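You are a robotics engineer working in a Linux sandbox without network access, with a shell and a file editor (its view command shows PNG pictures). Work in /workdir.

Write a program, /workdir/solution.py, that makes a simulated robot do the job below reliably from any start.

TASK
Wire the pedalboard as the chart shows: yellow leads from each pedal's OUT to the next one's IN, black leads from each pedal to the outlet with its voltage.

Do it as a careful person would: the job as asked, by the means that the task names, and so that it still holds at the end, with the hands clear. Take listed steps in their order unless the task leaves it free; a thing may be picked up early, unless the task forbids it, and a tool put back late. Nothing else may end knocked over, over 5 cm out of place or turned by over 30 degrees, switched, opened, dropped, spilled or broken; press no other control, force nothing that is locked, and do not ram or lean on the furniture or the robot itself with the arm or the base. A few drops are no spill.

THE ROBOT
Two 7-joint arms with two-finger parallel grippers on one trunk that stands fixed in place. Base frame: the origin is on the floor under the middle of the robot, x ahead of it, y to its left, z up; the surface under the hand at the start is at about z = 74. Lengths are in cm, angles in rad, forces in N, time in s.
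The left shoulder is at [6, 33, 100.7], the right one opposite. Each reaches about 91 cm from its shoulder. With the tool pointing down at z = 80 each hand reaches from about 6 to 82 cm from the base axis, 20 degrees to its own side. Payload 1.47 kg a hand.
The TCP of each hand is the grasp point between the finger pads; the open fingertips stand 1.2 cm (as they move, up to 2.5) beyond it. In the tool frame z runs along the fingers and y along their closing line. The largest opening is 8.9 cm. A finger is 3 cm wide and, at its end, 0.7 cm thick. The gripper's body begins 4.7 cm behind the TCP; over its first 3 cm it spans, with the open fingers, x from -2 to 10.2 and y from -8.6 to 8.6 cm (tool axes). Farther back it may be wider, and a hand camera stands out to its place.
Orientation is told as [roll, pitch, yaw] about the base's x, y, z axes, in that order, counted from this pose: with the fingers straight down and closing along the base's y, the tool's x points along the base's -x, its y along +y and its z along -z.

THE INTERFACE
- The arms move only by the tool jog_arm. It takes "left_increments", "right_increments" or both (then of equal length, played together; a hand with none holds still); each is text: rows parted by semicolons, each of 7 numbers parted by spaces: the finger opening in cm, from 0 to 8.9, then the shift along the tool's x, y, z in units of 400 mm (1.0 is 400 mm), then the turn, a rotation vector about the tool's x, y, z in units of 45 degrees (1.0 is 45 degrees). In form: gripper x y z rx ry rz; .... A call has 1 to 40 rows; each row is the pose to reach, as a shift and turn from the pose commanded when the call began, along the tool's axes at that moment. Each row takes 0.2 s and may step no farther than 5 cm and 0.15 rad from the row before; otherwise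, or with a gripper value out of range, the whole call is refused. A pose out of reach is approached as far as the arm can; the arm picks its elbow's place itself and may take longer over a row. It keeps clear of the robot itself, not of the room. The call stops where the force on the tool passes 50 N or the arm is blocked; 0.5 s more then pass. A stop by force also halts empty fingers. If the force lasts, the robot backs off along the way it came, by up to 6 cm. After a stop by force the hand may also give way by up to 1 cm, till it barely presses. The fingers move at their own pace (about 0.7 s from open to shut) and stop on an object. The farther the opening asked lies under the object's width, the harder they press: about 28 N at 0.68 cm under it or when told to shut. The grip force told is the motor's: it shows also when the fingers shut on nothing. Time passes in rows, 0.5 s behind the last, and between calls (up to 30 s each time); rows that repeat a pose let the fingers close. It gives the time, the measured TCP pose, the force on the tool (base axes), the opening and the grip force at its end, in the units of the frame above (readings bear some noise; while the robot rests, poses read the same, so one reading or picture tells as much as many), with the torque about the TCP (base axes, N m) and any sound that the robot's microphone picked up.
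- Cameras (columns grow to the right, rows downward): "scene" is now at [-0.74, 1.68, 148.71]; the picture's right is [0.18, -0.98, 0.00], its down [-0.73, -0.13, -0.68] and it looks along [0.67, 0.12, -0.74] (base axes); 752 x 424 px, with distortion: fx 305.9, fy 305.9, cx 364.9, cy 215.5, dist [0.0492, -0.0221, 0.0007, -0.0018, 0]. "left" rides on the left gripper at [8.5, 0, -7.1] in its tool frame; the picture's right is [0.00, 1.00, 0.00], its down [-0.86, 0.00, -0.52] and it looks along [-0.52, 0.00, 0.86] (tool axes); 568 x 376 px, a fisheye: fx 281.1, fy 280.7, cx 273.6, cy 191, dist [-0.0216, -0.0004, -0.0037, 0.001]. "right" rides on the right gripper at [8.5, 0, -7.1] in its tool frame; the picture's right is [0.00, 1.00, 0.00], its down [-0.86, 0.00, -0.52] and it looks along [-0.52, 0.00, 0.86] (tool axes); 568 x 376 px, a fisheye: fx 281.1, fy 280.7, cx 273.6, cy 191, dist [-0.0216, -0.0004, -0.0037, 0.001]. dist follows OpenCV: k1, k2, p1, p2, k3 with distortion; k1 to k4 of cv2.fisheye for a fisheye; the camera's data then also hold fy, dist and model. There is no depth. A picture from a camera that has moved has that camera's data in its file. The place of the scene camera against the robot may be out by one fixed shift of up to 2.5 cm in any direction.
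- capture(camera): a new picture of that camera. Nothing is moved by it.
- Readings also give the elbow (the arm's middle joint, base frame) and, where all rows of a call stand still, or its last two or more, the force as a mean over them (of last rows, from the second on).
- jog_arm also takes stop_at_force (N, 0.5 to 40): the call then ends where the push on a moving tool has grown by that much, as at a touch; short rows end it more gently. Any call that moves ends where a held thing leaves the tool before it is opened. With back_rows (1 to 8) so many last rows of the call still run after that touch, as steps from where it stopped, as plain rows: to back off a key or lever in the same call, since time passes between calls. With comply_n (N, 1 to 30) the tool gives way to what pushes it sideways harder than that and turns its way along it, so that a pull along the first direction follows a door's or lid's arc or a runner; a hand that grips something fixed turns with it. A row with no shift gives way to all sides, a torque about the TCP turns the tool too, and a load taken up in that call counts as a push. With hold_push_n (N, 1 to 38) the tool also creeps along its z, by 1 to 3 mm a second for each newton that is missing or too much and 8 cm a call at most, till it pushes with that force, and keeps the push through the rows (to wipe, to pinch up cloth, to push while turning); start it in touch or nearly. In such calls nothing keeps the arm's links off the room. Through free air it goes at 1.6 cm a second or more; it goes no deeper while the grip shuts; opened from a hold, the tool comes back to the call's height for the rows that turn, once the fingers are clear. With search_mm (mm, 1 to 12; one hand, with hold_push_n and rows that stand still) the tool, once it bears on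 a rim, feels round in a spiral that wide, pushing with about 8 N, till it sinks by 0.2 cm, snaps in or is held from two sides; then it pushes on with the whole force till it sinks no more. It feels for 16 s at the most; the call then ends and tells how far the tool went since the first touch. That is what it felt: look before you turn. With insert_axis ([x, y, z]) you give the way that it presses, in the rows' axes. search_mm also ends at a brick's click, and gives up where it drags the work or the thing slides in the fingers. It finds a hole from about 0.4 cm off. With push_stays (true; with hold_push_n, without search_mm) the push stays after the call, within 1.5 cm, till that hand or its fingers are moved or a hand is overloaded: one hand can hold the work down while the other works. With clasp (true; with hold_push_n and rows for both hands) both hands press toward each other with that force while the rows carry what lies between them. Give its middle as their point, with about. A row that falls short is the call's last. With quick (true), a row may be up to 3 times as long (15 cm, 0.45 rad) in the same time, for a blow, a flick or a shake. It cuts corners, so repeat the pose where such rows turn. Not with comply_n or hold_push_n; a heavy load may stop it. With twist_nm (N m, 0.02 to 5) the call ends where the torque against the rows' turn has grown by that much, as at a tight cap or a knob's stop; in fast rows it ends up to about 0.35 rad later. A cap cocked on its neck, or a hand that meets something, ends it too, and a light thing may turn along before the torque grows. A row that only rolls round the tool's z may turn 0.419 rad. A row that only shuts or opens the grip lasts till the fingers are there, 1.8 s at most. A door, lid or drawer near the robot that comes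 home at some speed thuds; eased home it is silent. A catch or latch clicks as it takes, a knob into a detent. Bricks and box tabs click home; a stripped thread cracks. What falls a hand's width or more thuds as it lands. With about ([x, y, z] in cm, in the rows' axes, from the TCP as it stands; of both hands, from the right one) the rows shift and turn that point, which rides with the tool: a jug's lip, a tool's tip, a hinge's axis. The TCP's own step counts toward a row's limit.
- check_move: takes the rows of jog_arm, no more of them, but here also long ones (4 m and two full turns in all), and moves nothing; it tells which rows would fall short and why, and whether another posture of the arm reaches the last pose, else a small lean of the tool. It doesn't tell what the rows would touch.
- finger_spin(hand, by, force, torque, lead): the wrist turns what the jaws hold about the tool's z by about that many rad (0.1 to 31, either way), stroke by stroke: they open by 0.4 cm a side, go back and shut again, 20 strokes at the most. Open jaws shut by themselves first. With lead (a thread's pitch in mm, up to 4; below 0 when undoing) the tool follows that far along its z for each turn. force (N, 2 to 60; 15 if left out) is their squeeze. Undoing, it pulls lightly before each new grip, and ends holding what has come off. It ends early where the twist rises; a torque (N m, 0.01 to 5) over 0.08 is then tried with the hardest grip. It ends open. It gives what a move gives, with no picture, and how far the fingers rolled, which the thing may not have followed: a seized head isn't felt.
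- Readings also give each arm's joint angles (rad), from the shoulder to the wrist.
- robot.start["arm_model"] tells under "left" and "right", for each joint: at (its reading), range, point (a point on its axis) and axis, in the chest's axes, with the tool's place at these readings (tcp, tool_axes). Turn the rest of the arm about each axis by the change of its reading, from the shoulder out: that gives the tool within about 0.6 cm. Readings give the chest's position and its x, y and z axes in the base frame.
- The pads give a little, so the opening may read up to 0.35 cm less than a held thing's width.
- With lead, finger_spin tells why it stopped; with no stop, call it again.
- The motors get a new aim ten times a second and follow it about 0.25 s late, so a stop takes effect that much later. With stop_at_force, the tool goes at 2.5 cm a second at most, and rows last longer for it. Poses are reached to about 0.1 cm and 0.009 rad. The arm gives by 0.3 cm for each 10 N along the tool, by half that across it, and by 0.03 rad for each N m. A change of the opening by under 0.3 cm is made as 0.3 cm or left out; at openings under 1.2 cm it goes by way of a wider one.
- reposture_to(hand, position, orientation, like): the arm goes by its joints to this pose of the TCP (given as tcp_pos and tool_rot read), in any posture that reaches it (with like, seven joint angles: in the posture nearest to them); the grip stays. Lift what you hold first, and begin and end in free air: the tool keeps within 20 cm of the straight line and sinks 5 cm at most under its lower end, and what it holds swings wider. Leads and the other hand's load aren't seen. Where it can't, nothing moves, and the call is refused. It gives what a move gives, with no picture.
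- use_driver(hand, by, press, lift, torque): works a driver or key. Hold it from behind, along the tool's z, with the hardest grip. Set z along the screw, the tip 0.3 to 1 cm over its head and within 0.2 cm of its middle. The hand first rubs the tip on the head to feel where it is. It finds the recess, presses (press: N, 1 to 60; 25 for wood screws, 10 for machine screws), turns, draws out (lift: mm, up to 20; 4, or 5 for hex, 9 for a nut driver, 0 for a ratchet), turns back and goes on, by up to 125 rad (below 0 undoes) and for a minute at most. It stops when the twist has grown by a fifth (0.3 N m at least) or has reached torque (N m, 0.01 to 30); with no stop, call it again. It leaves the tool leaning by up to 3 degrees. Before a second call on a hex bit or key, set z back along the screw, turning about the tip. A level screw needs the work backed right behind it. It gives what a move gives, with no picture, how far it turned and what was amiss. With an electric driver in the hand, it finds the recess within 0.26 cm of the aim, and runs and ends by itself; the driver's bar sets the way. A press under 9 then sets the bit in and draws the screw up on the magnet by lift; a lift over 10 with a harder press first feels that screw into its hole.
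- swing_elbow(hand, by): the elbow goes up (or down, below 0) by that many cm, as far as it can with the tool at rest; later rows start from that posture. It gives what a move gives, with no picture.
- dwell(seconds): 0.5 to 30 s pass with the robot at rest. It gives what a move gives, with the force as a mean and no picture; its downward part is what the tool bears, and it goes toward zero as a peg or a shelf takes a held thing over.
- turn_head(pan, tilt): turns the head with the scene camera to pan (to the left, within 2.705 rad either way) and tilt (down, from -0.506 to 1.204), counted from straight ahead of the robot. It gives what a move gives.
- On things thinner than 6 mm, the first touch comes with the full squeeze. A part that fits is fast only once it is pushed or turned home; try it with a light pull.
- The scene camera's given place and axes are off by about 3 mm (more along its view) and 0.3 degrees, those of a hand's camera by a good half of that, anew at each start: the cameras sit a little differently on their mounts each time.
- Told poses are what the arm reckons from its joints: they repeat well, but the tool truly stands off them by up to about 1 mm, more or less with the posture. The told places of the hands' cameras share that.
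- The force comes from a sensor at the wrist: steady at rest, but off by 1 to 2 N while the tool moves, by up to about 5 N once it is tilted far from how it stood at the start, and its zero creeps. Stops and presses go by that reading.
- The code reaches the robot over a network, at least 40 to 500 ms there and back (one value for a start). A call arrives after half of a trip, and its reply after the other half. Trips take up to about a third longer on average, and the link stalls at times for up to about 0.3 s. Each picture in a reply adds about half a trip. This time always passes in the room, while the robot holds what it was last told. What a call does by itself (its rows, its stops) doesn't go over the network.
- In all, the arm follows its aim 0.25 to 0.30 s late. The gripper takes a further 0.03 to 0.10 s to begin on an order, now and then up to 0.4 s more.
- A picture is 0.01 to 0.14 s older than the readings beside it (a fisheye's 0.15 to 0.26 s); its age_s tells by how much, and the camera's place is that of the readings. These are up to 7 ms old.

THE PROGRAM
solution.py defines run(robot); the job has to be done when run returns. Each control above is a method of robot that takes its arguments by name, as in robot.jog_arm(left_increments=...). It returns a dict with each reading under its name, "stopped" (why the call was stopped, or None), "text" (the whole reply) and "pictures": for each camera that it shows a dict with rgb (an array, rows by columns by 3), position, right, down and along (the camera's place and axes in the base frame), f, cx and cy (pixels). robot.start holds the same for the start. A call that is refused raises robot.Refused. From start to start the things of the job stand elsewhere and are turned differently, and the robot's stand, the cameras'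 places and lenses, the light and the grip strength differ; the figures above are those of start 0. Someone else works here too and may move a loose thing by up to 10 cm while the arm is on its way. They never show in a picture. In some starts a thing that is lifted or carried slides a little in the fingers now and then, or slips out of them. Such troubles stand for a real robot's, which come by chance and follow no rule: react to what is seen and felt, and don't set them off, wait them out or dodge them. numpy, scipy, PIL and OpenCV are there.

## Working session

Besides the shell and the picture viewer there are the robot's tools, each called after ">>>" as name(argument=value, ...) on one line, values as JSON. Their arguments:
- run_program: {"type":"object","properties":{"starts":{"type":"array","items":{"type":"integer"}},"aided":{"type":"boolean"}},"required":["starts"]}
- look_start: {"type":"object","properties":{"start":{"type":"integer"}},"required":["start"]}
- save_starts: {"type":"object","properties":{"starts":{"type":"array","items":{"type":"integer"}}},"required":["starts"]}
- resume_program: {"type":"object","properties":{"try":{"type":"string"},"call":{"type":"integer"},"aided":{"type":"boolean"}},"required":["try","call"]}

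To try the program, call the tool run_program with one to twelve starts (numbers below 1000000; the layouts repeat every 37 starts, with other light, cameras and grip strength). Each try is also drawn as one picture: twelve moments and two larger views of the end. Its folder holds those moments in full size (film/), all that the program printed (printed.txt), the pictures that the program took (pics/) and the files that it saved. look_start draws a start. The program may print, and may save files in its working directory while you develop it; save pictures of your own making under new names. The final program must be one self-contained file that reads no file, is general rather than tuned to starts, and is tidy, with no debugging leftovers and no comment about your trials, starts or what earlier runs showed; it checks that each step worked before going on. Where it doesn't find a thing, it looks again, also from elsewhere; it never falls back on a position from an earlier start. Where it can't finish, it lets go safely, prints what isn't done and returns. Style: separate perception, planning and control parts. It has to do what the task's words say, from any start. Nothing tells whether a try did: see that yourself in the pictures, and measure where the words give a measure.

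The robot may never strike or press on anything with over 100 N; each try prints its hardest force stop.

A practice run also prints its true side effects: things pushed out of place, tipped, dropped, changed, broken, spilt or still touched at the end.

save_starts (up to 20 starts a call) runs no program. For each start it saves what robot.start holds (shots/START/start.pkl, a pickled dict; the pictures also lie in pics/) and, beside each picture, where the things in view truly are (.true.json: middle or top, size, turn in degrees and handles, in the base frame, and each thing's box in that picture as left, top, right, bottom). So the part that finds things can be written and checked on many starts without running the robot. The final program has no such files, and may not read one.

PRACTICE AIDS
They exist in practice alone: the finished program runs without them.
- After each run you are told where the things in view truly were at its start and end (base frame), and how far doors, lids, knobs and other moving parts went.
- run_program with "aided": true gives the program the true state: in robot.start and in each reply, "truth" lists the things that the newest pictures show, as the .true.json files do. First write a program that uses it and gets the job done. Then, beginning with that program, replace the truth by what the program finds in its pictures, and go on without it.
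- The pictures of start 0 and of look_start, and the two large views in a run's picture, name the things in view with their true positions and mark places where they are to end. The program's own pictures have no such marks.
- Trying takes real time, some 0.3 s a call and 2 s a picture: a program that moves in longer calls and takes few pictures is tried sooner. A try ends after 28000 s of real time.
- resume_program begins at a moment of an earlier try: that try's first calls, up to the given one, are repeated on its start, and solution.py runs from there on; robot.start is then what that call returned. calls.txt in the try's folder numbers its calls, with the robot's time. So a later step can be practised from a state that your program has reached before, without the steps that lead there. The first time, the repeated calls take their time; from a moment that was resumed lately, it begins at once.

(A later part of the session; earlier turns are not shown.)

```bash
cd /workdir && cat src/50_job.py
```

```text
# --------------------------------------------------------------------- the job


class Job:
    """Wires the chart lead by lead: one hand takes a plug to its socket while the other holds the board down."""
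    ROUNDS, TRIES = 3, 16

    def __init__(self, robot):
        self.sounds = set()
        self.arms = {hand: Arm(robot, hand, self.sounds) for hand in HANDS}
        self.parked = set()
        self.board = self.table = None
        self.order = {link: link.place for link in CHART}
        self.taken, self.snapped = set(), set()
        self.bystanders = {link: [] for link in CHART}
        self.mate_sides = {}
        self.misses, self.tugs, self.landings = [], [], []

    # ---- moving about

    def go(self, arm, pose):
        """Bring this empty hand to a pose above the table, with the other one out of the way."""
        self.park(self.other(arm))
        self.parked.discard(arm.hand)
        arm.withdraw()
        above = within_reach(arm.shoulder, pose.risen(max(pose.at[2] - TABLE_Z, TRAVEL_RISE)))
        return arm.travel(above)

    def park(self, arm):
        if arm.hand not in self.parked:
            arm.withdraw()
            arm.travel(Pose(arm.shoulder + [30.0, 19.0 * arm.side, 3.0], 0.5 * arm.side, 0.2))
            self.parked.add(arm.hand)

    def other(self, arm):
        return self.arms[HANDS[1 - HANDS.index(arm.hand)]]

    def nearest_arm(self, point):
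        return min(self.arms.values(), key=lambda arm: np.linalg.norm(point - arm.shoulder))

    # ---- looking

    def look_from(self, pose):
        """The nearer arm, and its view from this pose."""
        arm = self.nearest_arm(pose.at)
        self.go(arm, pose)
        pose = within_reach(arm.shoulder, pose)
        if arm.opening < WIDE or not arm.is_at(pose):
            arm.move(pose, pose, opening=WIDE)
        return arm, arm.look()

    def find_board(self):
        looks = []
        for x, y in ((52, 30), (52, -15), (62, 8), (42, 8), (60, 45), (60, -35)):
            looks.append(self.look_from(Pose(np.array([x, y, TABLE_Z + 26.0]), 0.0, 0.55)))
            rough = spot_board([view for _, view in looks]) if len(looks) > 1 else None
            if rough and any([self.track_board(*look, guess=rough, within=3.0) for look in looks]):
                return True
        return False

    def track_board(self, arm, view, guess=None, within=1.3):
        """Take the board's pose from this arm's view, if it shows it this near to where it was thought to be."""
        guess = guess or self.board
        fit, v = fit_board(view, guess), guess.local(view.position)[1]
        if not fit or np.linalg.norm(fit[0].point(0, v) - guess.point(0, v)) > within:
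            log('BOARD None', fit)  #DEV
            return False
        log('BOARD', np.array([fit[0].x, fit[0].y, 100 * fit[0].heading]), fit[1])  #DEV
        self.board = fit[0]
        arm.setbacks.append(fit[1])
        return True

    def survey(self, u, v):
        """A map of the table from above this place; a board that shows to have been moved is found anew."""
        _, view = self.look_from(Pose(self.board.point(u, v, 25.5), self.board.heading, 0.33))
        if shows_moved(view, self.board):
            log('MOVED')  #DEV
            self.find_board()
        self.table = TableMap(view, self.board)
        return self.table

    def loose_plugs(self, table, kind):
        """The plugs in the view that are not the seated ones."""
        seated = table.view.flatten(np.reshape([table.board.point(u, SOCKETS[socket], SOCKET_RISE)
                                                for socket in self.taken for u in (-1.3, -2.6)], (-1, 3)), table.Z)
        return [plug for plug in table.plugs(kind)
                if np.all(np.linalg.norm(seated - plug.middle, axis=1) > (1.2 if plug.score > 0.85 else 2.0))]

    def best_grasp(self, table, plug, socket):
        grasps = [plan_grasp(table, plug, socket, arm, self.taken) for arm in self.arms.values()]
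        grasps = [grasp for grasp in grasps if grasp]
        for grasp in grasps:
            grasp.cost += 0.004 * np.linalg.norm(plug.middle - self.arms[grasp.hand].shoulder) + self.missed(plug)
        return min(grasps, key=lambda grasp: grasp.cost, default=None)

    def missed(self, plug):
        return sum(plug.is_like(miss) for miss in self.misses)

    # ---- one lead

    def wire(self, link):
        """Seat both ends of one lead; a lead whose second end keeps failing is drawn out and begun anew."""
        failures = searches = 0
        for _ in range(self.TRIES):
            if 'pop' in self.sounds:
                self.secure(link)
            empty = [socket for socket in link.sockets if socket not in self.taken]
            log('LINK', link.sockets, 'attempt', _, 'empty', empty); log_state(self)  #DEV
            if not empty or searches == 2:
                return
            anchor = next(iter(set(link.sockets) - set(empty)), None)
            if not anchor:
                searches += not self.first_end(link)
            elif failures < 7:
                failures += 1 if self.second_end(link, anchor, empty[0]) else 2
            else:
                failures = 0
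                self.begin_anew(link, anchor)

    def first_end(self, link):
        """Work toward seating one plug of a loose lead of the right kind; False if none is to be seen."""
        place, side = self.order[link], np.sign(link.place) or 1
        spots = [(-21, place), (-21, place + 16), (-21, place - 16)] if link.kind is PATCH else [(-13, place)]
        for u, v in spots + [(-4, 35 * side), (-22, 26 * side), (-20, 0), (-13, -30 * side), (-4, -35 * side)]:
            table = self.survey(u, v)
            plugs = [plug for plug in self.loose_plugs(table, link.kind) if plug.score > 0.65]
            choices = [self.rate_first(table, link, plug, plugs) for plug in plugs if plug.range < 48]
            choices = sorted(filter(None, choices), key=lambda choice: choice[0])
            if choices:
                break
        else:
            self.find_board()
            return False
        _, plug, twin, grasp, hoist = choices[0]
        log('FIRST', len(plugs), np.array(table.board.local(plug.middle)), plug.heading, 'twin', twin and np.array(table.board.local(twin.middle)), 'cost', choices[0][0], grasp and (grasp.hand, grasp.socket, grasp.crowding, grasp.direct), [round(float(c[0]), 1) for c in choices])  #DEV
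        self.bystanders[link] = [other for other in plugs if other not in (plug, twin)]
        if not grasp or self.missed(plug) > 1:
            path, _ = table.follow(link.kind, plug.tail, plug.heading + np.pi)
            leashes = BOOT + BARREL / 2 + 0.5 * np.arange(len(path))
            self.misses.append(plug)
            if self.tug(table, link.kind, plug, path, leashes, shifted_lays(table, plug, path)) or not grasp:
                return True
        self.place(grasp, None, hoist)
        return True

    def rate_first(self, table, link, plug, plugs):
        """The cost of beginning the link with this plug; with it the plug, its twin, the grasp and whether to hoist.

        Of the power leads, the one nearest the board goes first, before finished cords cover it.
        A lead lies in a U. If the turn to its socket opens the U, the twin stays on the bare table;
        if it closes it, the twin swings round toward the board.
        """
        twin = find_twin(table, plug, plugs)
        unfinished = any(len(self.taken & set(other.sockets)) == 1 for other in CHART if other.kind is link.kind)
        if unfinished and not twin:
            return None
        twin_side = np.sign((twin.middle - plug.middle) @ ahead(plug.heading + np.pi / 2)) if twin else 0.0
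        socket = link.sockets[1] if link.kind is PATCH and twin_side > 0 else link.sockets[0]
        grasp = self.best_grasp(table, plug, socket)
        ends = [plug, twin] if twin else [plug]
        hoist = runs_under_board(table, ends)
        u, v = table.board.local(np.mean([end.middle for end in ends], axis=0))
        if link.kind is PATCH:
            cost = 0.3 * abs(v - self.order[link]) + 1.0 * hoist
        else:
            hoist |= u > -6 or np.linalg.norm(plug.middle - table.board.socket(socket)) < 20
            cost = 0.2 * abs(v) + 6.0 * ramp(-v * np.sign(link.place), 0, 15)
        cost += 2.0 * (not twin) + 3.0 * ramp(plug.score, 0.85, 0.65)
        if grasp:
            closing = ramp(twin_side * (table.board.heading - grasp.pose.heading), 0.3, 1.2)
            cost += grasp.cost + 2.0 * closing * (not hoist)
        else:
            pinches = [tug for arm in self.arms.values() for tug in plug_pinches(table, plug, arm, self.taken)]
            cost += min([8.0] + [tug.cost for tug in pinches]) + (3.0 if link.kind is PATCH else 0.4)
            cost += self.missed(plug)
        return cost, plug, twin, grasp, hoist

    def second_end(self, link, anchor, socket):
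        """Work toward seating the other plug of the lead in the anchor socket; False if there is no way to."""
        kind = link.kind
        table, path, plug = self.find_mate(link, anchor)
        grasp = plug and self.best_grasp(table, plug, socket)
        log('  grasp', grasp and (grasp.hand, grasp.crowding, grasp.direct, grasp.cost))  #DEV
        if not grasp or self.missed(plug) > (grasp.crowding < 2 * CROWDED):
            arcs = np.linspace(0, kind.cord, len(path)) if plug else 0.5 * np.arange(len(path))
            lays = swung_lays(table.board, kind, anchor, path, arcs)
            if self.tug(table, kind, plug, path, kind.cord + BOOT + BARREL / 2 - arcs, lays):
                return True
        if grasp:
            self.place(grasp, table.board.tail(anchor), False)
        return bool(grasp)

    def find_mate(self, link, anchor):
        """Look for the other end of the seated lead: gives a view, the cord's path in it, and the plug or None."""
        kind, v, guesses, ties = link.kind, SOCKETS[anchor], [], {}
        side = self.mate_sides.get(anchor, np.sign(v))
        for u, shift in ((-20, 3 if kind is PATCH else 11), (-12, 16), (-23, -10), (-26, 8)):
            table = self.survey(u, v + side * shift)
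            plugs = self.loose_plugs(table, kind)
            doubt, path, plug = rate_mates(table, kind, anchor, plugs, self.bystanders[link], ties)
            guesses.append((doubt, table, path, plug))
            if doubt <= 0:
                break
        if min(guess[0] for guess in guesses) > 36:
            self.find_board()
        return min(guesses, key=lambda guess: guess[0])[1:]

    # ---- one plug

    def place(self, grasp, tether, hoist):
        """Pick the plug up and seat it; tether is where its cord's other end is fast, if it is."""
        arm = self.arms[grasp.hand]
        held = self.pick(arm, grasp)
        if not held:
            self.misses.append(grasp.plug)
            arm.withdraw()
        elif grasp.direct:
            self.deliver(arm, held, grasp.socket, tether, hoist)
        else:
            self.set_down(arm, held, grasp.socket, tether)

    def deliver(self, arm, held, socket, tether, hoist):
        """Take the held plug to its socket and seat it; else lay it down and see whether the board has moved."""
        if self.carry(arm, held, socket, tether, hoist):
            view = arm.look()
            seen = self.check_hold(arm, held, view)
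            if not seen:
                arm.let_go(held.kind)
                return
            if self.track_board(arm, view) and self.insert(arm, seen, socket):
                return
        self.set_down(arm, held, socket, tether)
        self.find_board()

    def pick(self, arm, grasp):
        """Look again from just above the plug, then take it; gives the hold, or None."""
        self.go(arm, grasp.pose)
        if not arm.move(grasp.pose.risen(HOVER_RISE), opening=2.8):
            return None
        table = TableMap(arm.look(), self.board)
        plug = table.find_again(grasp.plug)
        close = plug and plan_grasp(table, plug, grasp.socket, arm, self.taken)
        log('HOVER', [] if not plug else (plug.shoulder - grasp.plug.shoulder, round(plug.heading - grasp.plug.heading, 2), round(plug.score, 2)), close and (close.crowding, close.opening, close.pose.tilt))  #DEV
        if not close:
            return None
        run, crowding = plan_run_in(table, close, arm, self.taken)
        if not self.missed(grasp.plug) and (crowding > CROWDED or shows_moved(table.view, self.board)):
            return None
        pose = replace(close.pose, heading=grasp.pose.heading + wrap(close.pose.heading - grasp.pose.heading))
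        if not arm.come_round(pose, close.opening, run):
            return None
        arm.grip(0.0)
        shoulder = (plug.shoulder - arm.pose.at) @ arm.axes
        held = Held(plug.kind, np.array([shoulder[0], arm.camera_bias, shoulder[2]]), arm.pose.tilt)
        held = self.check_hold(arm, held, arm.look())
        if not held or not 1.72 < held.shoulder[0] < 3.0:
            arm.let_go(plug.kind)
            return None
        return held

    @staticmethod
    def check_hold(arm, held, view):
        """The hold as this view of the hand's camera shows it, or None if the plug is not in the fingers."""
        seen = abs(arm.gap - 2 * held.kind.radius) < 0.25 and measure_held(view, held)
        log('HOLD', arm.gap, held.shoulder, np.array(seen))  #DEV
        if not seen:
            return None
        arm.sightings.append(held.shoulder[1] + seen[1])
        shoulder = held.shoulder + seen[0] * held.way
        shoulder[1] = arm.camera_bias
        return Held(held.kind, shoulder, held.tilt)

    def carry(self, arm, held, socket, tether, hoist):
        """Take the held plug to just before and above its socket, ready to stop if the cord snags."""
        board, start = self.board, arm.pose
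        u, goal = board.local(start.at)[0], SOCKETS[socket]
        before = held.pose_for(board.point(-held.kind.pin - 2.6, goal, CARRY_RISE), board.heading)
        log('CARRY hoist', hoist)  #DEV
        if hoist:
            return self.hoist(arm, held.kind) and self.lay_out(arm, held.kind, socket, before)
        path = [start.risen(before.at[2] - TABLE_Z)]
        if u > -7:
            path.append(path[0].moved(-(u + 8) * ahead(board.heading)))
        if tether is None:
            path.append(held.pose_for(board.point(-11, goal, CARRY_RISE), board.heading))
        return arm.move(*path, before, step=0.5, stop_at_force=5.0 if tether is not None else 8.0)

    def hoist(self, arm, kind):
        """Lift the held lead until it hangs free, hauling it out if it catches; False if it stays caught."""
        arm.move(*plan_lift(self.board, kind, arm.shoulder, arm.pose), step=0.5, stop_at_force=4.0)
        if not arm.stopped:
            return True
        log('HAUL')  #DEV
        arm.move(*plan_haul(self.board, kind, arm.shoulder, arm.pose), step=0.5, stop_at_force=8.0)
        arm.move(plan_lift(self.board, kind, arm.shoulder, arm.pose)[-1], step=0.5, stop_at_force=8.0)
        return not arm.stopped

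    def lay_out(self, arm, kind, socket, before):
        """Bring the hanging lead down to this pose, leaving its other plug on bare table."""
        landing = plan_landing(self.table, kind, socket, arm.shoulder, self.landings)
        log('LANDING', np.array(self.board.local(landing)))  #DEV
        self.landings.append(landing)
        self.mate_sides[socket] = np.sign(self.board.local(landing)[1] - SOCKETS[socket])
        over, *arc = laying_arc(kind, arm.shoulder, landing, before)
        arm.move(over, over, over, over, step=0.5, stop_at_force=8.0)
        return arm.move(*arc, step=0.5, stop_at_force=8.0)

    def insert(self, arm, held, socket):
        """Seat the held plug while the other hand holds the board down; False if it is still in the fingers."""
        self.sounds.discard('snap')
        entered = self.steady(self.other(arm), socket) and self.enter(arm, held, socket)
        if entered:
            self.taken.add(socket)
            self.seat(arm, held, socket)
            arm.let_go(held.kind)
        self.park(self.other(arm))
        return entered

    def steady(self, helper, socket):
        self.parked.discard(helper.hand)
        for pose in plan_steadying(self.board, socket, helper.shoulder)[:2]:
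            log('STEADY', np.array(self.board.local(pose.at)), pose.heading, pose.tilt)  #DEV
            helper.withdraw()
            helper.travel(within_reach(helper.shoulder, pose.risen(TRAVEL_RISE)))
            if helper.touch_down(pose):
                return True
        return False

    def push(self, arm, home, kind, force):
        """Push the plug toward home with the board held down, unless it has snapped in already."""
        helper = self.other(arm)
        if 'snap' not in self.sounds:
            helper.press_down(-ahead(home.heading))
            arm.push_home(home, kind.pin, force)
            helper.relax()
        log('INSERT', self.sounds, 'off', arm.pose.at - home.at, 'tilt', arm.pose.tilt - home.tilt, 'yaw', arm.pose.heading - home.heading)  #DEV

    def enter(self, arm, held, socket):
        """Push the pin into the socket, feeling round for its mouth if need be; else come away and give False."""
        board, pin = self.board, held.kind.pin
        inward, home = ahead(board.heading), held.pose_for(board.socket(socket), board.heading)
        near = home.moved(-(pin + 0.6) * inward)
        arm.move(near.risen(arm.pose.at[2] - TABLE_Z), step=2.0)
        for search in (0, 4, 8):
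            arm.move(near, step=0.5, stop_at_force=8.0)
            if not arm.is_at(near):
                break
            arm.settle(near)
            arm.move(home.moved(-0.4 * pin * inward), step=0.2, stop_at_force=7.0)
            if search:
                arm.jog([arm.pose] * 3, hold_push_n=9, search_mm=search, insert_axis=held.way.tolist(),
                        about=(held.shoulder + pin * held.way).tolist())
            self.push(arm, home, held.kind, 32.0)
            if 'snap' in self.sounds or (home.at - arm.pose.at) @ inward < pin - 0.35:
                return True
            arm.move(arm.pose.moved(-0.8 * inward), step=0.5)
        arm.move(arm.pose.moved(-1.0 * inward), arm.pose.moved(-1.0 * inward + 4.0 * UP), step=1.5)
        return False

    def seat(self, arm, held, socket, forces=(36.0, 42.0, 46.0)):
        """Until the entered plug has snapped in, look again, grip it anew and push with the next of these forces."""
        kind, helper = held.kind, self.other(arm)
        held = hold_for(kind, held.tilt, GRIP_BACK - 0.2, arm.camera_bias)
        for force in forces:
            if 'snap' in self.sounds:
                break
            arm.grip(2 * kind.radius + 0.7)
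            if not self.track_board(arm, arm.look(), within=3.0):
                self.track_board(helper, helper.look(), within=3.0)
            home = held.pose_for(self.board.socket(socket), self.board.heading)
            arm.move(home.moved(-0.6 * ahead(home.heading)), step=1.0)
            arm.rest = arm.read('force')
            arm.grip(0.0)
            if arm.gap < kind.radius:
                self.taken.discard(socket)
                return
            self.push(arm, home, kind, force)
        if 'snap' in self.sounds:
            self.snapped.add(socket)

    def set_down(self, arm, held, socket, tether):
        """Lay the held plug on bare table, where a hand that reaches its socket can take it anew."""
        board = self.board
        shoulders = [arm.shoulder, self.nearest_arm(board.socket(socket)).shoulder]
        spot = plan_set_down(self.table, arm.pose.at, shoulders, tether is not None and (tether, held.kind.cord - 7))
        log('SETDOWN', np.array(board.local(spot)))  #DEV
        pose = held.pose_for(spot + 1.3 * ahead(board.heading) + held.kind.radius * UP, board.heading)
        height = CARRY_RISE + FINGER_REACH
        arm.move(arm.pose.risen(height), pose.risen(height), step=0.5, stop_at_force=8.0)
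        arm.lower(arm.pose.risen(pose.at[2] - TABLE_Z + 0.1), 5.0)
        arm.let_go(held.kind)

    def tug(self, table, kind, plug, path, leashes, lays):
        """Bring a plug that can't be taken where it lies onto bare table; False if there is no way."""
        def cost(tug):
            return tug.cost + sum(1.5 * (np.linalg.norm(tug.pinch.at - old.pinch.at) < 2.5)
                                  + 1.5 * (np.linalg.norm(tug.goal.at - old.goal.at) < 4.0) for old in self.tugs)

        tug = min((tug for arm in self.arms.values()
                   for tug in plan_tugs(table, kind, plug, path, leashes, lays, arm, self.taken)),
                  key=cost, default=None)
        log('TUG', tug and (tug.hand, np.array(table.board.local(tug.pinch.at)), np.array(table.board.local(tug.goal.at)), tug.pinch.heading, tug.goal.heading, tug.cost, tug.pinch.tilt, 'PLUG' * bool(tug.plug)))  #DEV
        if not tug:
            return False
        self.tugs.append(tug)
        arm = self.arms[tug.hand]
        self.go(arm, tug.pinch)
        pinch = self.line_up(arm, kind, tug)
        if pinch and arm.lower(pinch.moved(-0.15 * UP), 3.0) < 1.5:
            arm.grip(0.0)
            arm.move(arm.pose.risen(4.5), tug.goal.risen(4.5), tug.goal.moved(0.4 * UP), step=0.5, stop_at_force=5.0)
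            arm.grip(3.5)
        arm.withdraw()
        return True

    def line_up(self, arm, kind, tug):
        """Move in above the plug or the cord, which may arch over the table; gives the pinch on it, or None."""
        pinch = tug.pinch
        for _ in range(3):
            arm.move(pinch.risen(HOVER_RISE), opening=tug.opening)
            table = TableMap(arm.look(), self.board)
            if tug.plug:
                seen = table.find_again(tug.plug)
                log('  SHIFT', seen and seen.middle - tug.plug.middle)  #DEV
                return seen and pinch.moved(seen.middle - tug.plug.middle)
            shift = table.cord_beside(kind, pinch.risen(kind.cord_radius).at, pinch.heading)
            log('  SHIFT', shift)  #DEV
            if shift is None:
                return None
            pinch = pinch.moved(shift)
            if np.linalg.norm(shift) < 0.8:
                return None if hits_board(pinch, tug.opening, self.board, self.taken) else pinch
        return None

    # ---- seated plugs

    def reach_for(self, socket, kind):
        """Bring open fingers round the plug in this socket, and the other hand onto the board; gives arm and hold."""
        arm = self.nearest_arm(self.board.socket(socket))
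        held = hold_for(kind, 0.1, GRIP_BACK, arm.camera_bias)
        above = held.pose_for(self.board.point(-4.0, SOCKETS[socket], CARRY_RISE + 2.0), self.board.heading)
        self.go(arm, above)
        arm.move(above, opening=2 * kind.radius + 0.9)
        if self.track_board(arm, arm.look()) and self.steady(self.other(arm), socket):
            pose = held.pose_for(self.board.point(-0.2, SOCKETS[socket], SOCKET_RISE), self.board.heading)
            arm.move(pose.risen(arm.pose.at[2] - TABLE_Z))
            if arm.lower(pose) < 0.3:
                return arm, held
        return arm, None

    def secure(self, link):
        """After a plug was heard to come loose: see which are left, and push those of this lead home again."""
        self.sounds.clear()
        self.inspect()
        for socket in sorted(self.taken & set(link.sockets)):
            self.sounds.discard('snap')
            arm, held = self.reach_for(socket, link.kind)
            if held:
                self.seat(arm, held, socket)
            arm.let_go(link.kind)

    def begin_anew(self, link, anchor):
        """Draw the seated plug out, lift its lead free of whatever holds it, and seat it again."""
        arm, held = self.reach_for(anchor, link.kind)
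        helper, inward = self.other(arm), ahead(self.board.heading)
        log('ANEW', anchor, bool(held))  #DEV
        drawn = None
        if held:
            arm.grip(0.0)
            helper.press_down(inward)
            arm.move(arm.pose.moved(-(link.kind.pin + 2.0) * inward), step=0.4)
            helper.relax()
            drawn = self.check_hold(arm, held, arm.look())
            self.sounds.discard('snap')
        if drawn:
            self.sounds.clear()
            self.taken.discard(anchor)
            self.snapped.discard(anchor)
            self.park(helper)
            self.deliver(arm, drawn, anchor, None, True)
            return
        if held and 'pop' not in self.sounds and self.steady(helper, anchor):
            self.seat(arm, held, anchor, forces=(28.0,))
        arm.let_go(link.kind)

    # ---- the whole board

    def inspect(self):
        """Look down on the row of plugs, and strike off those that two views show to be missing."""
        for place in (17.0, 0.0, -17.0):
            missing = [(socket, link.kind) for link in CHART for socket in link.sockets
                       if socket in self.taken and abs(SOCKETS[socket] - place) < 8.5]
            for u, rise in ((-6.5, 16.0), (-4.0, 20.0)):
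                if missing:
                    arm, view = self.look_from(Pose(self.board.point(u, place, rise), self.board.heading, 0.55))
                    if not self.track_board(arm, view):
                        self.find_board()
                    missing = [plug for plug in missing if not shows_seated(view, self.board, *plug)]
                    log('NOT SEATED', missing) if missing else 0  #DEV
            self.taken -= {socket for socket, _ in missing}

    def left_over(self):
        return [link for link in self.order if not self.taken >= set(link.sockets)]

    def choose_order(self):
        plugs = self.loose_plugs(self.survey(-21, 4), PATCH)
        self.order = plan_order(self.board, [plug for plug in plugs if plug.score > 0.65])
        log('ORDER', len(plugs), [(l.sockets[0], round(float(v))) for l, v in self.order.items()][:3])  #DEV

    def wire_all(self):
        for _ in range(self.ROUNDS):
            for link in self.left_over():
                self.wire(link)
            self.inspect()
            if not self.left_over():
                break
        log('END'); [self.survey(-17, v) for v in (12, -12)]  #DEV

    def finish(self):
        """Take the hands away, and tell what is not done."""
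        for arm in self.arms.values():
            self.park(arm)
        for link in self.left_over():
            print(f'Not done: the {link.kind.name} lead from {link.sockets[0]} to {link.sockets[1]}.')
        for socket in sorted(self.taken - self.snapped):
            print(f'The plug in {socket} was not heard to snap home.')


def run(robot):
    job = Job(robot)
    try:
        if job.find_board():
            job.choose_order()
            job.wire_all()
        else:
            print('The pedalboard was not found.')
    except robot.Refused as refusal:
        print(f'Stopped at a refused call: {refusal}')
    job.finish()
```

```bash
cd /workdir && cat src/30_plan.py
```

```text
# -------------------------------------------------------------------- planning

CARRY_RISE, HOVER_RISE, CLEAR_RISE, TRAVEL_RISE = 8.5, 9.5, 12.5, 19.0
LEAST_MARGIN, CROWDED, HANDS_APART = 1.5, 0.07, 16.4
GRIP_BACK, HANGING_TILT = 2.2, 0.6


def reach_margin(shoulder, pose):
    """How far the wrist is inside the shell that the arm reaches."""
    fingers = pose.axes[:, 2]
    way = shoulder - (pose.at - 24.7 * fingers)
    span = np.hypot(np.linalg.norm(np.cross(way, fingers)) - 7.6, way @ fingers)
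    return min(64.9 - span, span - 12.0)


def reach_cost(shoulder, *poses):
    margin = min(reach_margin(shoulder, pose) for pose in poses)
    return np.inf if margin < LEAST_MARGIN else 0.3 * ramp(margin, 5.0, LEAST_MARGIN)


def within_reach(shoulder, pose):
    """The nearest pose at this height that the arm reaches with ease."""
    outward = ahead(bearing(pose.at - shoulder))
    for shift in sorted(np.arange(-40, 20.0), key=abs):
        if reach_margin(shoulder, pose.moved(shift * outward)) > 2.5:
            return pose.moved(shift * outward)
    return pose


def unwound(shoulder, at, heading):
    """This heading, with the whole turns that keep the wrist within its range."""
    azimuth = bearing(at - shoulder)
    return azimuth + wrap(heading - azimuth)


def hits_board(pose, opening, board, taken):
    """Whether the gripper at this pose would touch the board, a pedal or a seated plug."""
    half = opening / 2
    outline = [(1.6, half + 0.7, 2.5), (1.6, half + 1.2, 1.8), (1.6, half + 1.3, 0.0), (1.6, half + 1.9, -1.4),
               (1.5, 4.6, -2.6), (1.5, 5.8, -3.8)]
    parts = [box_corners((-x, 0, x), np.linspace(-y, y, 7), (z,)) for x, y, z in outline]
    parts.append(box_corners(np.linspace(-3.0, 10.2, 8), np.linspace(-7, 7, 9), (-4.7,)))
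    points = pose.at + np.concatenate(parts) @ pose.axes.T
    (u, v), rise, spare = board.local(points), points[:, 2] - TABLE_Z, 0.5
    over = board.distance(points) < spare + 0.3
    hit = (over & (rise < PEDAL_RISE + spare)) | (over & (u > 2.0) & (rise < KNOB_RISE + spare))
    for socket in taken:
        hit |= (u > -BARREL - BOOT - spare) & (u < 0) & (abs(v - SOCKETS[socket]) < 1.1) & (rise < SOCKET_RISE + 1.1)
    return hit.any()


def plan_order(board, plugs):
    """The links in the order of work, each with the place along the board at which to look for its lead.

    The patch leads, whose loose plugs these are, are used from left to right as they lie,
    but a link whose finished loop would cover the next lead waits until that one is used.
    """
    us, vs = board.local(np.reshape([plug.middle for plug in plugs], (-1, 3)))
    places = np.percentile(vs, (100, 50, 0)) if len(plugs) > 4 else [1.3 * link.place for link in PATCH_LINKS]

    def covers(link, place):
        return np.any((us > -16) & (vs < place - 5) & (vs > SOCKETS[link.sockets[1]] - 3.5))

    return dict(sorted(zip(PATCH_LINKS, places), key=lambda pair: covers(*pair))
                + [(link, 30 * np.sign(link.place)) for link in POWER_LINKS])


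def plan_steadying(board, socket, shoulder):
    """Poses, best first, at which the hand of this shoulder bears on a bare top while the other works at the socket."""
    poses = []
    for u, v in BARE_TOPS:
        apart, touch = np.sign(shoulder[1]) * (v - SOCKETS[socket]), board.point(u, v, PEDAL_RISE)
        for tilt in np.arange(0.1, 0.9, 0.1) if apart > HANDS_APART else ():
            pose = Pose(touch, bearing(touch - shoulder), tilt)
            pose = pose.moved(-pose.axes @ [-1.2, 0.0, FINGER_REACH])
            if reach_margin(shoulder, pose.moved(5.0 * UP)) > 3.0:
                poses.append((0.1 * apart + 0.6 * max(18.0 - apart, 0) + 2 * tilt, pose))
                break
    return [pose for _, pose in sorted(poses, key=lambda pair: pair[0])]


@dataclass
class Grasp:
    """One way to take a plug; direct if the same hand can also seat it."""
    hand: str
    plug: Plug
    socket: str
    pose: Pose
    opening: float
    crowding: float
    direct: bool
    cost: float


def hold_for(kind, tilt, back, aside):
    """The hold with the fingertips just off the table and the pads' middle so far back from the shoulder."""
    lift = 0.06 + 1.2 * np.sin(tilt)
    held = Held(kind, np.array([0.0, aside, FINGER_REACH - (kind.radius - lift) / np.cos(tilt)]), tilt)
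    held.shoulder = held.shoulder + back * held.way
    return held


def plan_grasp(table, plug, socket, arm, taken):
    """This arm's best way to take the plug for that socket, or None."""
    board, kind, grasps = table.board, plug.kind, []
    heading = unwound(arm.shoulder, plug.middle, plug.heading)
    steadied = 0.0 if plan_steadying(board, socket, arm.shoulder * [1, -1, 1]) else np.inf
    for tilt, back, (slack, shift) in itertools.product((0.1, 0.25), (GRIP_BACK, 2.5),
                                                        ((1.2, 0.0), (0.8, 0.0), (1.0, 0.2), (1.0, -0.2))):
        held, opening = hold_for(kind, tilt, back, arm.camera_bias), 2 * kind.radius + slack
        aside = shift * ahead(heading + np.pi / 2)
        pose = held.pose_for(plug.shoulder + aside, heading)
        cost = reach_cost(arm.shoulder, pose)
        if np.isinf(cost) or hits_board(pose, opening, board, taken):
            continue
        onward = steadied + reach_cost(arm.shoulder, held.pose_for(board.socket(socket), board.heading))
        crowding = table.crowding(plug.along(-back), heading, kind.radius + 0.4, opening / 2 + 0.85, shift)
        cost += min(onward, 2.5) + 12 * crowding + 2 * tilt + 0.3 * back - 0.2 * slack + 0.2 * abs(shift) - 0.62
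        grasps.append(Grasp(arm.hand, plug, socket, pose, opening, crowding, np.isfinite(onward), cost))
    return min(grasps, key=lambda grasp: grasp.cost, default=None)


def plan_run_in(table, grasp, arm, taken):
    """How far ahead of the grasp the fingers are to come down, to slide back from there; and the crowding there.

    From above the plug, a cord that arches over it shows behind it. Sliding fingers push such a cord away.
    """
    plug, options = grasp.plug, []
    for run in (0.0, 2.4, 3.8):
        landing = grasp.pose.moved(run * ahead(plug.heading))
        if not run or is_free(landing, grasp.opening, table.board, arm, taken):
            under, behind = (table.crowding(plug.along(run - GRIP_BACK - back), plug.heading, plug.kind.radius + 0.4,
                                            grasp.opening / 2 + 0.85, 0.0) for back in (0.0, 2.0))
            under = under if run else grasp.crowding
            options.append((under + 0.5 * behind + 0.012 * run, run, under))
    log('  RUNIN', np.array(options).round(2).tolist())  #DEV
    return min(options)[1:]


def cord_costs(table, plug, plugs):
    """The other plugs that show clearly, each with the cost of following this plug's cord to it."""
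    others = [other for other in plugs if other is not plug and other.score > 0.65]
    _, reached = table.follow(plug.kind, plug.tail, plug.heading + np.pi, others)
    return {other: cost for other, (cost, _) in zip(others, reached)}


def find_twin(table, plug, plugs):
    """The other plug of a loose lead: the one its cord runs to, else the one that lies beside it."""
    costs = {other: min(cost, 9 + 2 * abs(np.linalg.norm(other.middle - plug.middle) - 4.0)
                        + 2 * abs((other.middle - plug.middle) @ ahead(plug.heading))
                        + 4 * abs(wrap(other.heading - plug.heading)))
             for other, cost in cord_costs(table, plug, plugs).items()}
    return min(costs, key=costs.get) if min(costs.values(), default=np.inf) < 16 else None


def without_untouched(table, plugs, bystanders):
    """The plugs and the bystanders, each without the leads that still lie with both ends where they lay."""
    in_place = [plug for plug in plugs if any(plug.is_like(other) for other in bystanders)]
    untouched = [plug for plug in in_place if find_twin(table, plug, in_place)]
    return [[plug for plug in group if not any(plug.is_like(other) for other in untouched)]
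            for group in (plugs, bystanders)]


def rate_mates(table, kind, anchor, plugs, bystanders, ties):
    """What one view tells of the other end of the lead in the anchor socket, as (doubt, cord's path, plug or None).

    A plug is the mate if the cord leads to it far better than to any other loose plug. It is the mate too
    if there is one plug more within the cord's reach than the bystanders account for, and it fits best by far.
    The ties gather, over the views, how well each plug's cord leads to another loose plug.
    """
    tail = table.board.tail(anchor)
    plugs, bystanders = without_untouched(table, plugs, bystanders)
    near, expected = ([plug for plug in group if np.linalg.norm(plug.tail - tail) < kind.cord + 2]
                      for group in (plugs, bystanders))
    shown, reached = table.follow(kind, tail, table.board.heading + np.pi, near)
    ties.update({plug: min([25.0, *cord_costs(table, plug, plugs).values()]) for plug in near})
    merits = [min(tie for other, tie in ties.items() if other.is_like(plug)) - min(cost, 25.0)
              - 10 * any(plug.is_like(other) for other in bystanders) - 10 * ramp(plug.score, 0.75, 0.55)
              for plug, (cost, _) in zip(near, reached)]
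    log('  MATES', len(shown) / 2, 'expected', len(expected), [(np.array(table.board.local(p.middle)).round(1).tolist(), round(float(p.heading), 1), round(float(p.score), 2), round(float(c), 1), round(float(m), 1)) for p, (c, _), m in zip(near, reached, merits)])  #DEV
    guesses = [(40 - 0.25 * len(shown), shown, None)]
    if near:
        best, (second, first) = np.argmax(merits), sorted(merits + [-np.inf])[-2:]
        cost, path = reached[best]
        surplus = sum(plug.score > 0.72 for plug in near) > len(expected)
        if first > 10 and first > second + 4:
            guesses.append((0.0, path, near[best]))
        elif surplus and first > -5 and first > second + 10:
            guesses.append((min(cost, 22) - 14, path if cost < 60 else shown, near[best]))
        elif first > -5 and cost < 22:
            guesses.append((cost + 8, path, None))
    return min(guesses, key=lambda guess: guess[0])


def runs_under_board(table, ends):
    """Whether the cord of these plugs runs under the board, where it may lie round a foot."""
    paths = [table.follow(end.kind, end.tail, end.heading + np.pi)[0] for end in ends]
    paths = [path[:int(2 * ends[0].kind.cord / len(ends))] for path in paths]
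    lost = [path[-1] + 3.0 * ahead(bearing(path[-1] - path[-4])) for path in paths if 4 < len(path) < 28]
    return table.board.distance(np.vstack(paths + lost)).min() < 1.0


def plan_draw(table, plug):
    """How far a patch lead is to be drawn pin first, to come out from under a power lead that lies across it."""
    path = table.follow(plug.kind, plug.tail, plug.heading + np.pi)[0][:int(2 * plug.kind.cord) - 6]
    behind = (plug.tail - path) @ ahead(plug.heading)
    crossed = (behind > 2.0) & (table.read(cv2.dilate(table.black * table.dark_line, disc(4)), path) > 0.6)
    return behind.max() - behind[crossed].min() + 3.5 if plug.kind is PATCH and crossed.any() else 0.0


def open_ground(table, points):
    """How well a plug could be taken at each of these places: 0 at best, else below."""
    from_leads, from_edge = (table.read(layer, points) for layer in table.room)
    from_board = table.board.distance(points)
    return (np.minimum(from_leads - 3.5, 0) + np.minimum(from_board - 10, 0) * 0.6
            + np.minimum(from_edge - 6, 0) * ramp(from_board, 5, 7))


def spots_before(board):
    return board.point(*box_corners(np.arange(-26, -7.0), np.arange(-42, 43.0), (0,))[:, :2].T)


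def plan_set_down(table, near, shoulders, tether=None):
    """A bare spot near this one within reach of all these shoulders, and within a tether (point, length)."""
    spots = spots_before(table.board)
    score = open_ground(table, spots) + 0.5 * open_ground(table, spots + 2.5 * ahead(table.board.heading))
    score -= 0.05 * np.linalg.norm((spots - near)[:, :2], axis=1)
    for shoulder in shoulders:
        distance = np.linalg.norm((spots - shoulder)[:, :2], axis=1)
        score -= np.maximum(distance - 65, 0) + np.maximum(30 - distance, 0)
    if tether:
        score -= 2 * np.maximum(np.linalg.norm(spots - tether[0], axis=1) - tether[1], 0)
    return spots[score.argmax()]


def plan_lift(board, kind, shoulder, start):
    """The poses that take a held lead out from the board and up over the table until it hangs free."""
    u, v = board.local(start.at)
    up = start.risen(10.0)
    high = replace(start, at=board.point(-18, np.clip(v, -28, 28), kind.cord + 8))
    return [up, within_reach(shoulder, up.moved(-max(u + 17, 0) * ahead(board.heading))), within_reach(shoulder, high)]


def plan_haul(board, kind, shoulder, start):
    """The poses that lower a lead caught under the board, and draw it out flat by its whole length."""
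    v = board.local(start.at)[1]
    hauls = [Pose(board.point(0, v, 15.0) - (kind.cord + 3) * ahead(board.heading + np.sign(v) * swing),
                  board.heading, start.tilt) for swing in np.arange(0, 1.2, 0.1)]
    far = next((pose for pose in hauls if reach_margin(shoulder, pose) > 4 and np.hypot(*pose.at[:2]) > 28), hauls[-1])
    return [start.risen(min(start.at[2] - TABLE_Z, 15.0)), within_reach(shoulder, far)]


def plan_landing(table, kind, socket, shoulder, tried):
    """Where the lower plug of a hanging lead is to touch down: on bare table, a cord's length from the socket."""
    spots, tail = spots_before(table.board), table.board.tail(socket)
    score = np.mean([open_ground(table, spots + share * (tail - spots)) for share in (0.0, 0.15, 0.3)], axis=0)
    score -= 0.5 * abs(np.linalg.norm(spots - tail, axis=1) - (kind.cord - 1))
    score -= 0.3 * abs(table.board.local(spots)[0] + 19)
    score -= 0.3 * np.maximum(np.linalg.norm((spots - shoulder)[:, :2], axis=1) - 62, 0)
    for spot in tried:
        score -= 2.0 * ramp(np.linalg.norm(spots - spot, axis=1), 6, 2)
    return spots[score.argmax()]


def laying_arc(kind, shoulder, landing, goal):
    """The poses that lay a hanging lead out from the landing to the goal, taut, so that it can't fold up."""
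    over = Pose(landing + (kind.cord + 8) * UP, goal.heading, HANGING_TILT)
    span = np.linalg.norm((goal.at - landing)[:2])
    arc = [over.toward(goal, share).risen(np.sqrt(max((kind.cord + 6 - 5 * share) ** 2 - (share * span) ** 2, 150)))
           for share in (0.25, 0.5, 0.75, 0.9)]
    return [within_reach(shoulder, pose) for pose in [over] + arc] + [goal]


@dataclass
class Lay:
    """A new way for a cord to lie: the place and the turn for each point of its path, and its plug's place."""
    points: np.ndarray
    turns: np.ndarray
    plug: np.ndarray


def run_of(path):
    """The heading at each point of a path, counting whole turns."""
    return np.unwrap(bearing(np.gradient(ndimage.gaussian_filter1d(path, 1.5, axis=0, mode='nearest'), axis=0)))


def shifted_lays(table, plug, path):
    """A loose lead moved as it is, so that this plug comes to other places."""
    spots = spots_before(table.board)
    apart = np.linalg.norm(spots - plug.middle, axis=1)
    best = np.argsort(0.1 * apart + 9 * (apart < 5) - open_ground(table, spots))[:150:5]
    return [Lay(path + spot - plug.middle, np.zeros(len(path)), spot) for spot in spots[best]]


def swung_lays(board, kind, anchor, path, arcs):
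    """A lead with one plug seated, led straight out and then round a wide bend, which it keeps by itself."""
    steps, outward = np.arange(0, kind.cord + BOOT + BARREL / 2, 0.5), board.heading + np.pi
    index, run = np.minimum(np.round(2 * arcs).astype(int), len(steps) - 1), run_of(path)
    bent, lays = run - run[0] + wrap(run[0] - outward), []
    for share, side, swing in itertools.product((0.3, 0.45, 0.55), (-1, 1), np.radians(np.arange(50, 131, 20))):
        bend = side * swing * ramp(steps - share * kind.cord, -5, 5)
        points = board.point(-BARREL - BOOT, SOCKETS[anchor]) + 0.47 * np.cumsum(ahead(outward + bend), axis=0)
        lays.append(Lay(points[index], bend[index] - bent, points[-1]))
    return lays


@dataclass
class Tug:
    """Where to pinch a cord, or else a plug, and where to take it, so that the plug comes to lie on bare table."""
    hand: str
    pinch: Pose
    opening: float
    cost: float
    plug: Plug = None
    goal: Pose = None


def pinch_at(point, heading, tilt=0.0):
    """The pose with the fingertips on the table at this place."""
    tips = Pose(point, heading, tilt).risen(1.2 * abs(np.sin(tilt)))
    return tips.moved(-FINGER_REACH * tips.axes[:, 2])


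def is_free(pose, opening, board, arm, taken):
    return (abs(pose.heading - bearing(pose.at - arm.shoulder)) < 3.15
            and np.isfinite(reach_cost(arm.shoulder, pose)) and not hits_board(pose, opening, board, taken))


def cord_pinches(table, kind, path, leashes, arm, taken):
    """This arm's pinches on a cord whose path's points are so far from its plug, each with its point's index."""
    run, pinches = run_of(path), []
    for k in np.flatnonzero((leashes > 4.5) & (leashes < kind.cord - 8))[::2]:
        point = table.view.flatten(path[k], TABLE_Z + kind.cord_radius)
        cost = 30 * table.crowding(point, run[k], kind.cord_radius + 0.45, 1.8, 0.0) + 0.2 * leashes[k]
        if table.read(table.room[1], point[None])[0] > 0.8:
            pinches += [(Tug(arm.hand, pinch_at(point, heading), 2.2, cost), k)
                        for heading in wrap(run[k]) + np.pi * np.arange(-2, 3)]
    return [(tug, k) for tug, k in pinches if is_free(tug.pinch, tug.opening, table.board, arm, taken)]


def plug_pinches(table, plug, arm, taken):
    """This arm's best pinches on a plug, anywhere on its barrel and with the hand leaning as it has to."""
    opening, pinches = 2 * plug.kind.radius + 1.0, []
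    for heading in plug.heading + np.pi * np.arange(-2, 3):
        options = []
        for back, tilt in itertools.product((3.0, 2.2, 1.3, 0.4, -0.4), (0.0, 0.25, -0.25, 0.45)):
            pinch = pinch_at(plug.along(-back), heading, tilt)
            if is_free(pinch, opening, table.board, arm, taken):
                crowding = table.crowding(plug.along(-back), heading, plug.kind.radius + 0.4, opening / 2 + 0.85, 0.0)
                cost = 1.0 + 30 * crowding + abs(tilt) + 0.2 * abs(back - 1.3)
                options.append(Tug(arm.hand, pinch, opening, cost, plug))
        pinches += sorted(options, key=lambda tug: tug.cost)[:2]
    return pinches


def plan_tugs(table, kind, plug, path, leashes, lays, arm, taken):
    """This arm's tugs on a lead, by its cord or by the plug if that is known, toward one of the lays."""
    grounds, tugs = open_ground(table, np.array([lay.plug for lay in lays])), []
    pinches = cord_pinches(table, kind, path, leashes, arm, taken)
    pinches += [(tug, -1) for tug in plug_pinches(table, plug, arm, taken)] if plug else []
    for (tug, k), (lay, ground) in itertools.product(pinches, zip(lays, grounds)):
        goal = pinch_at(lay.plug if tug.plug else lay.points[k], tug.pinch.heading + lay.turns[k], tug.pinch.tilt)
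        turn, travel = abs(lay.turns[k]), np.linalg.norm(goal.at - tug.pinch.at)
        cost = tug.cost - ground + 0.2 * turn + 3 * max(turn - 2.6, 0) + 0.05 * travel * bool(tug.plug)
        if is_free(goal, tug.opening, table.board, arm, taken):
            tugs.append(replace(tug, goal=goal, cost=cost + 0.01 * np.linalg.norm(tug.pinch.at - arm.shoulder)))
    return tugs
```

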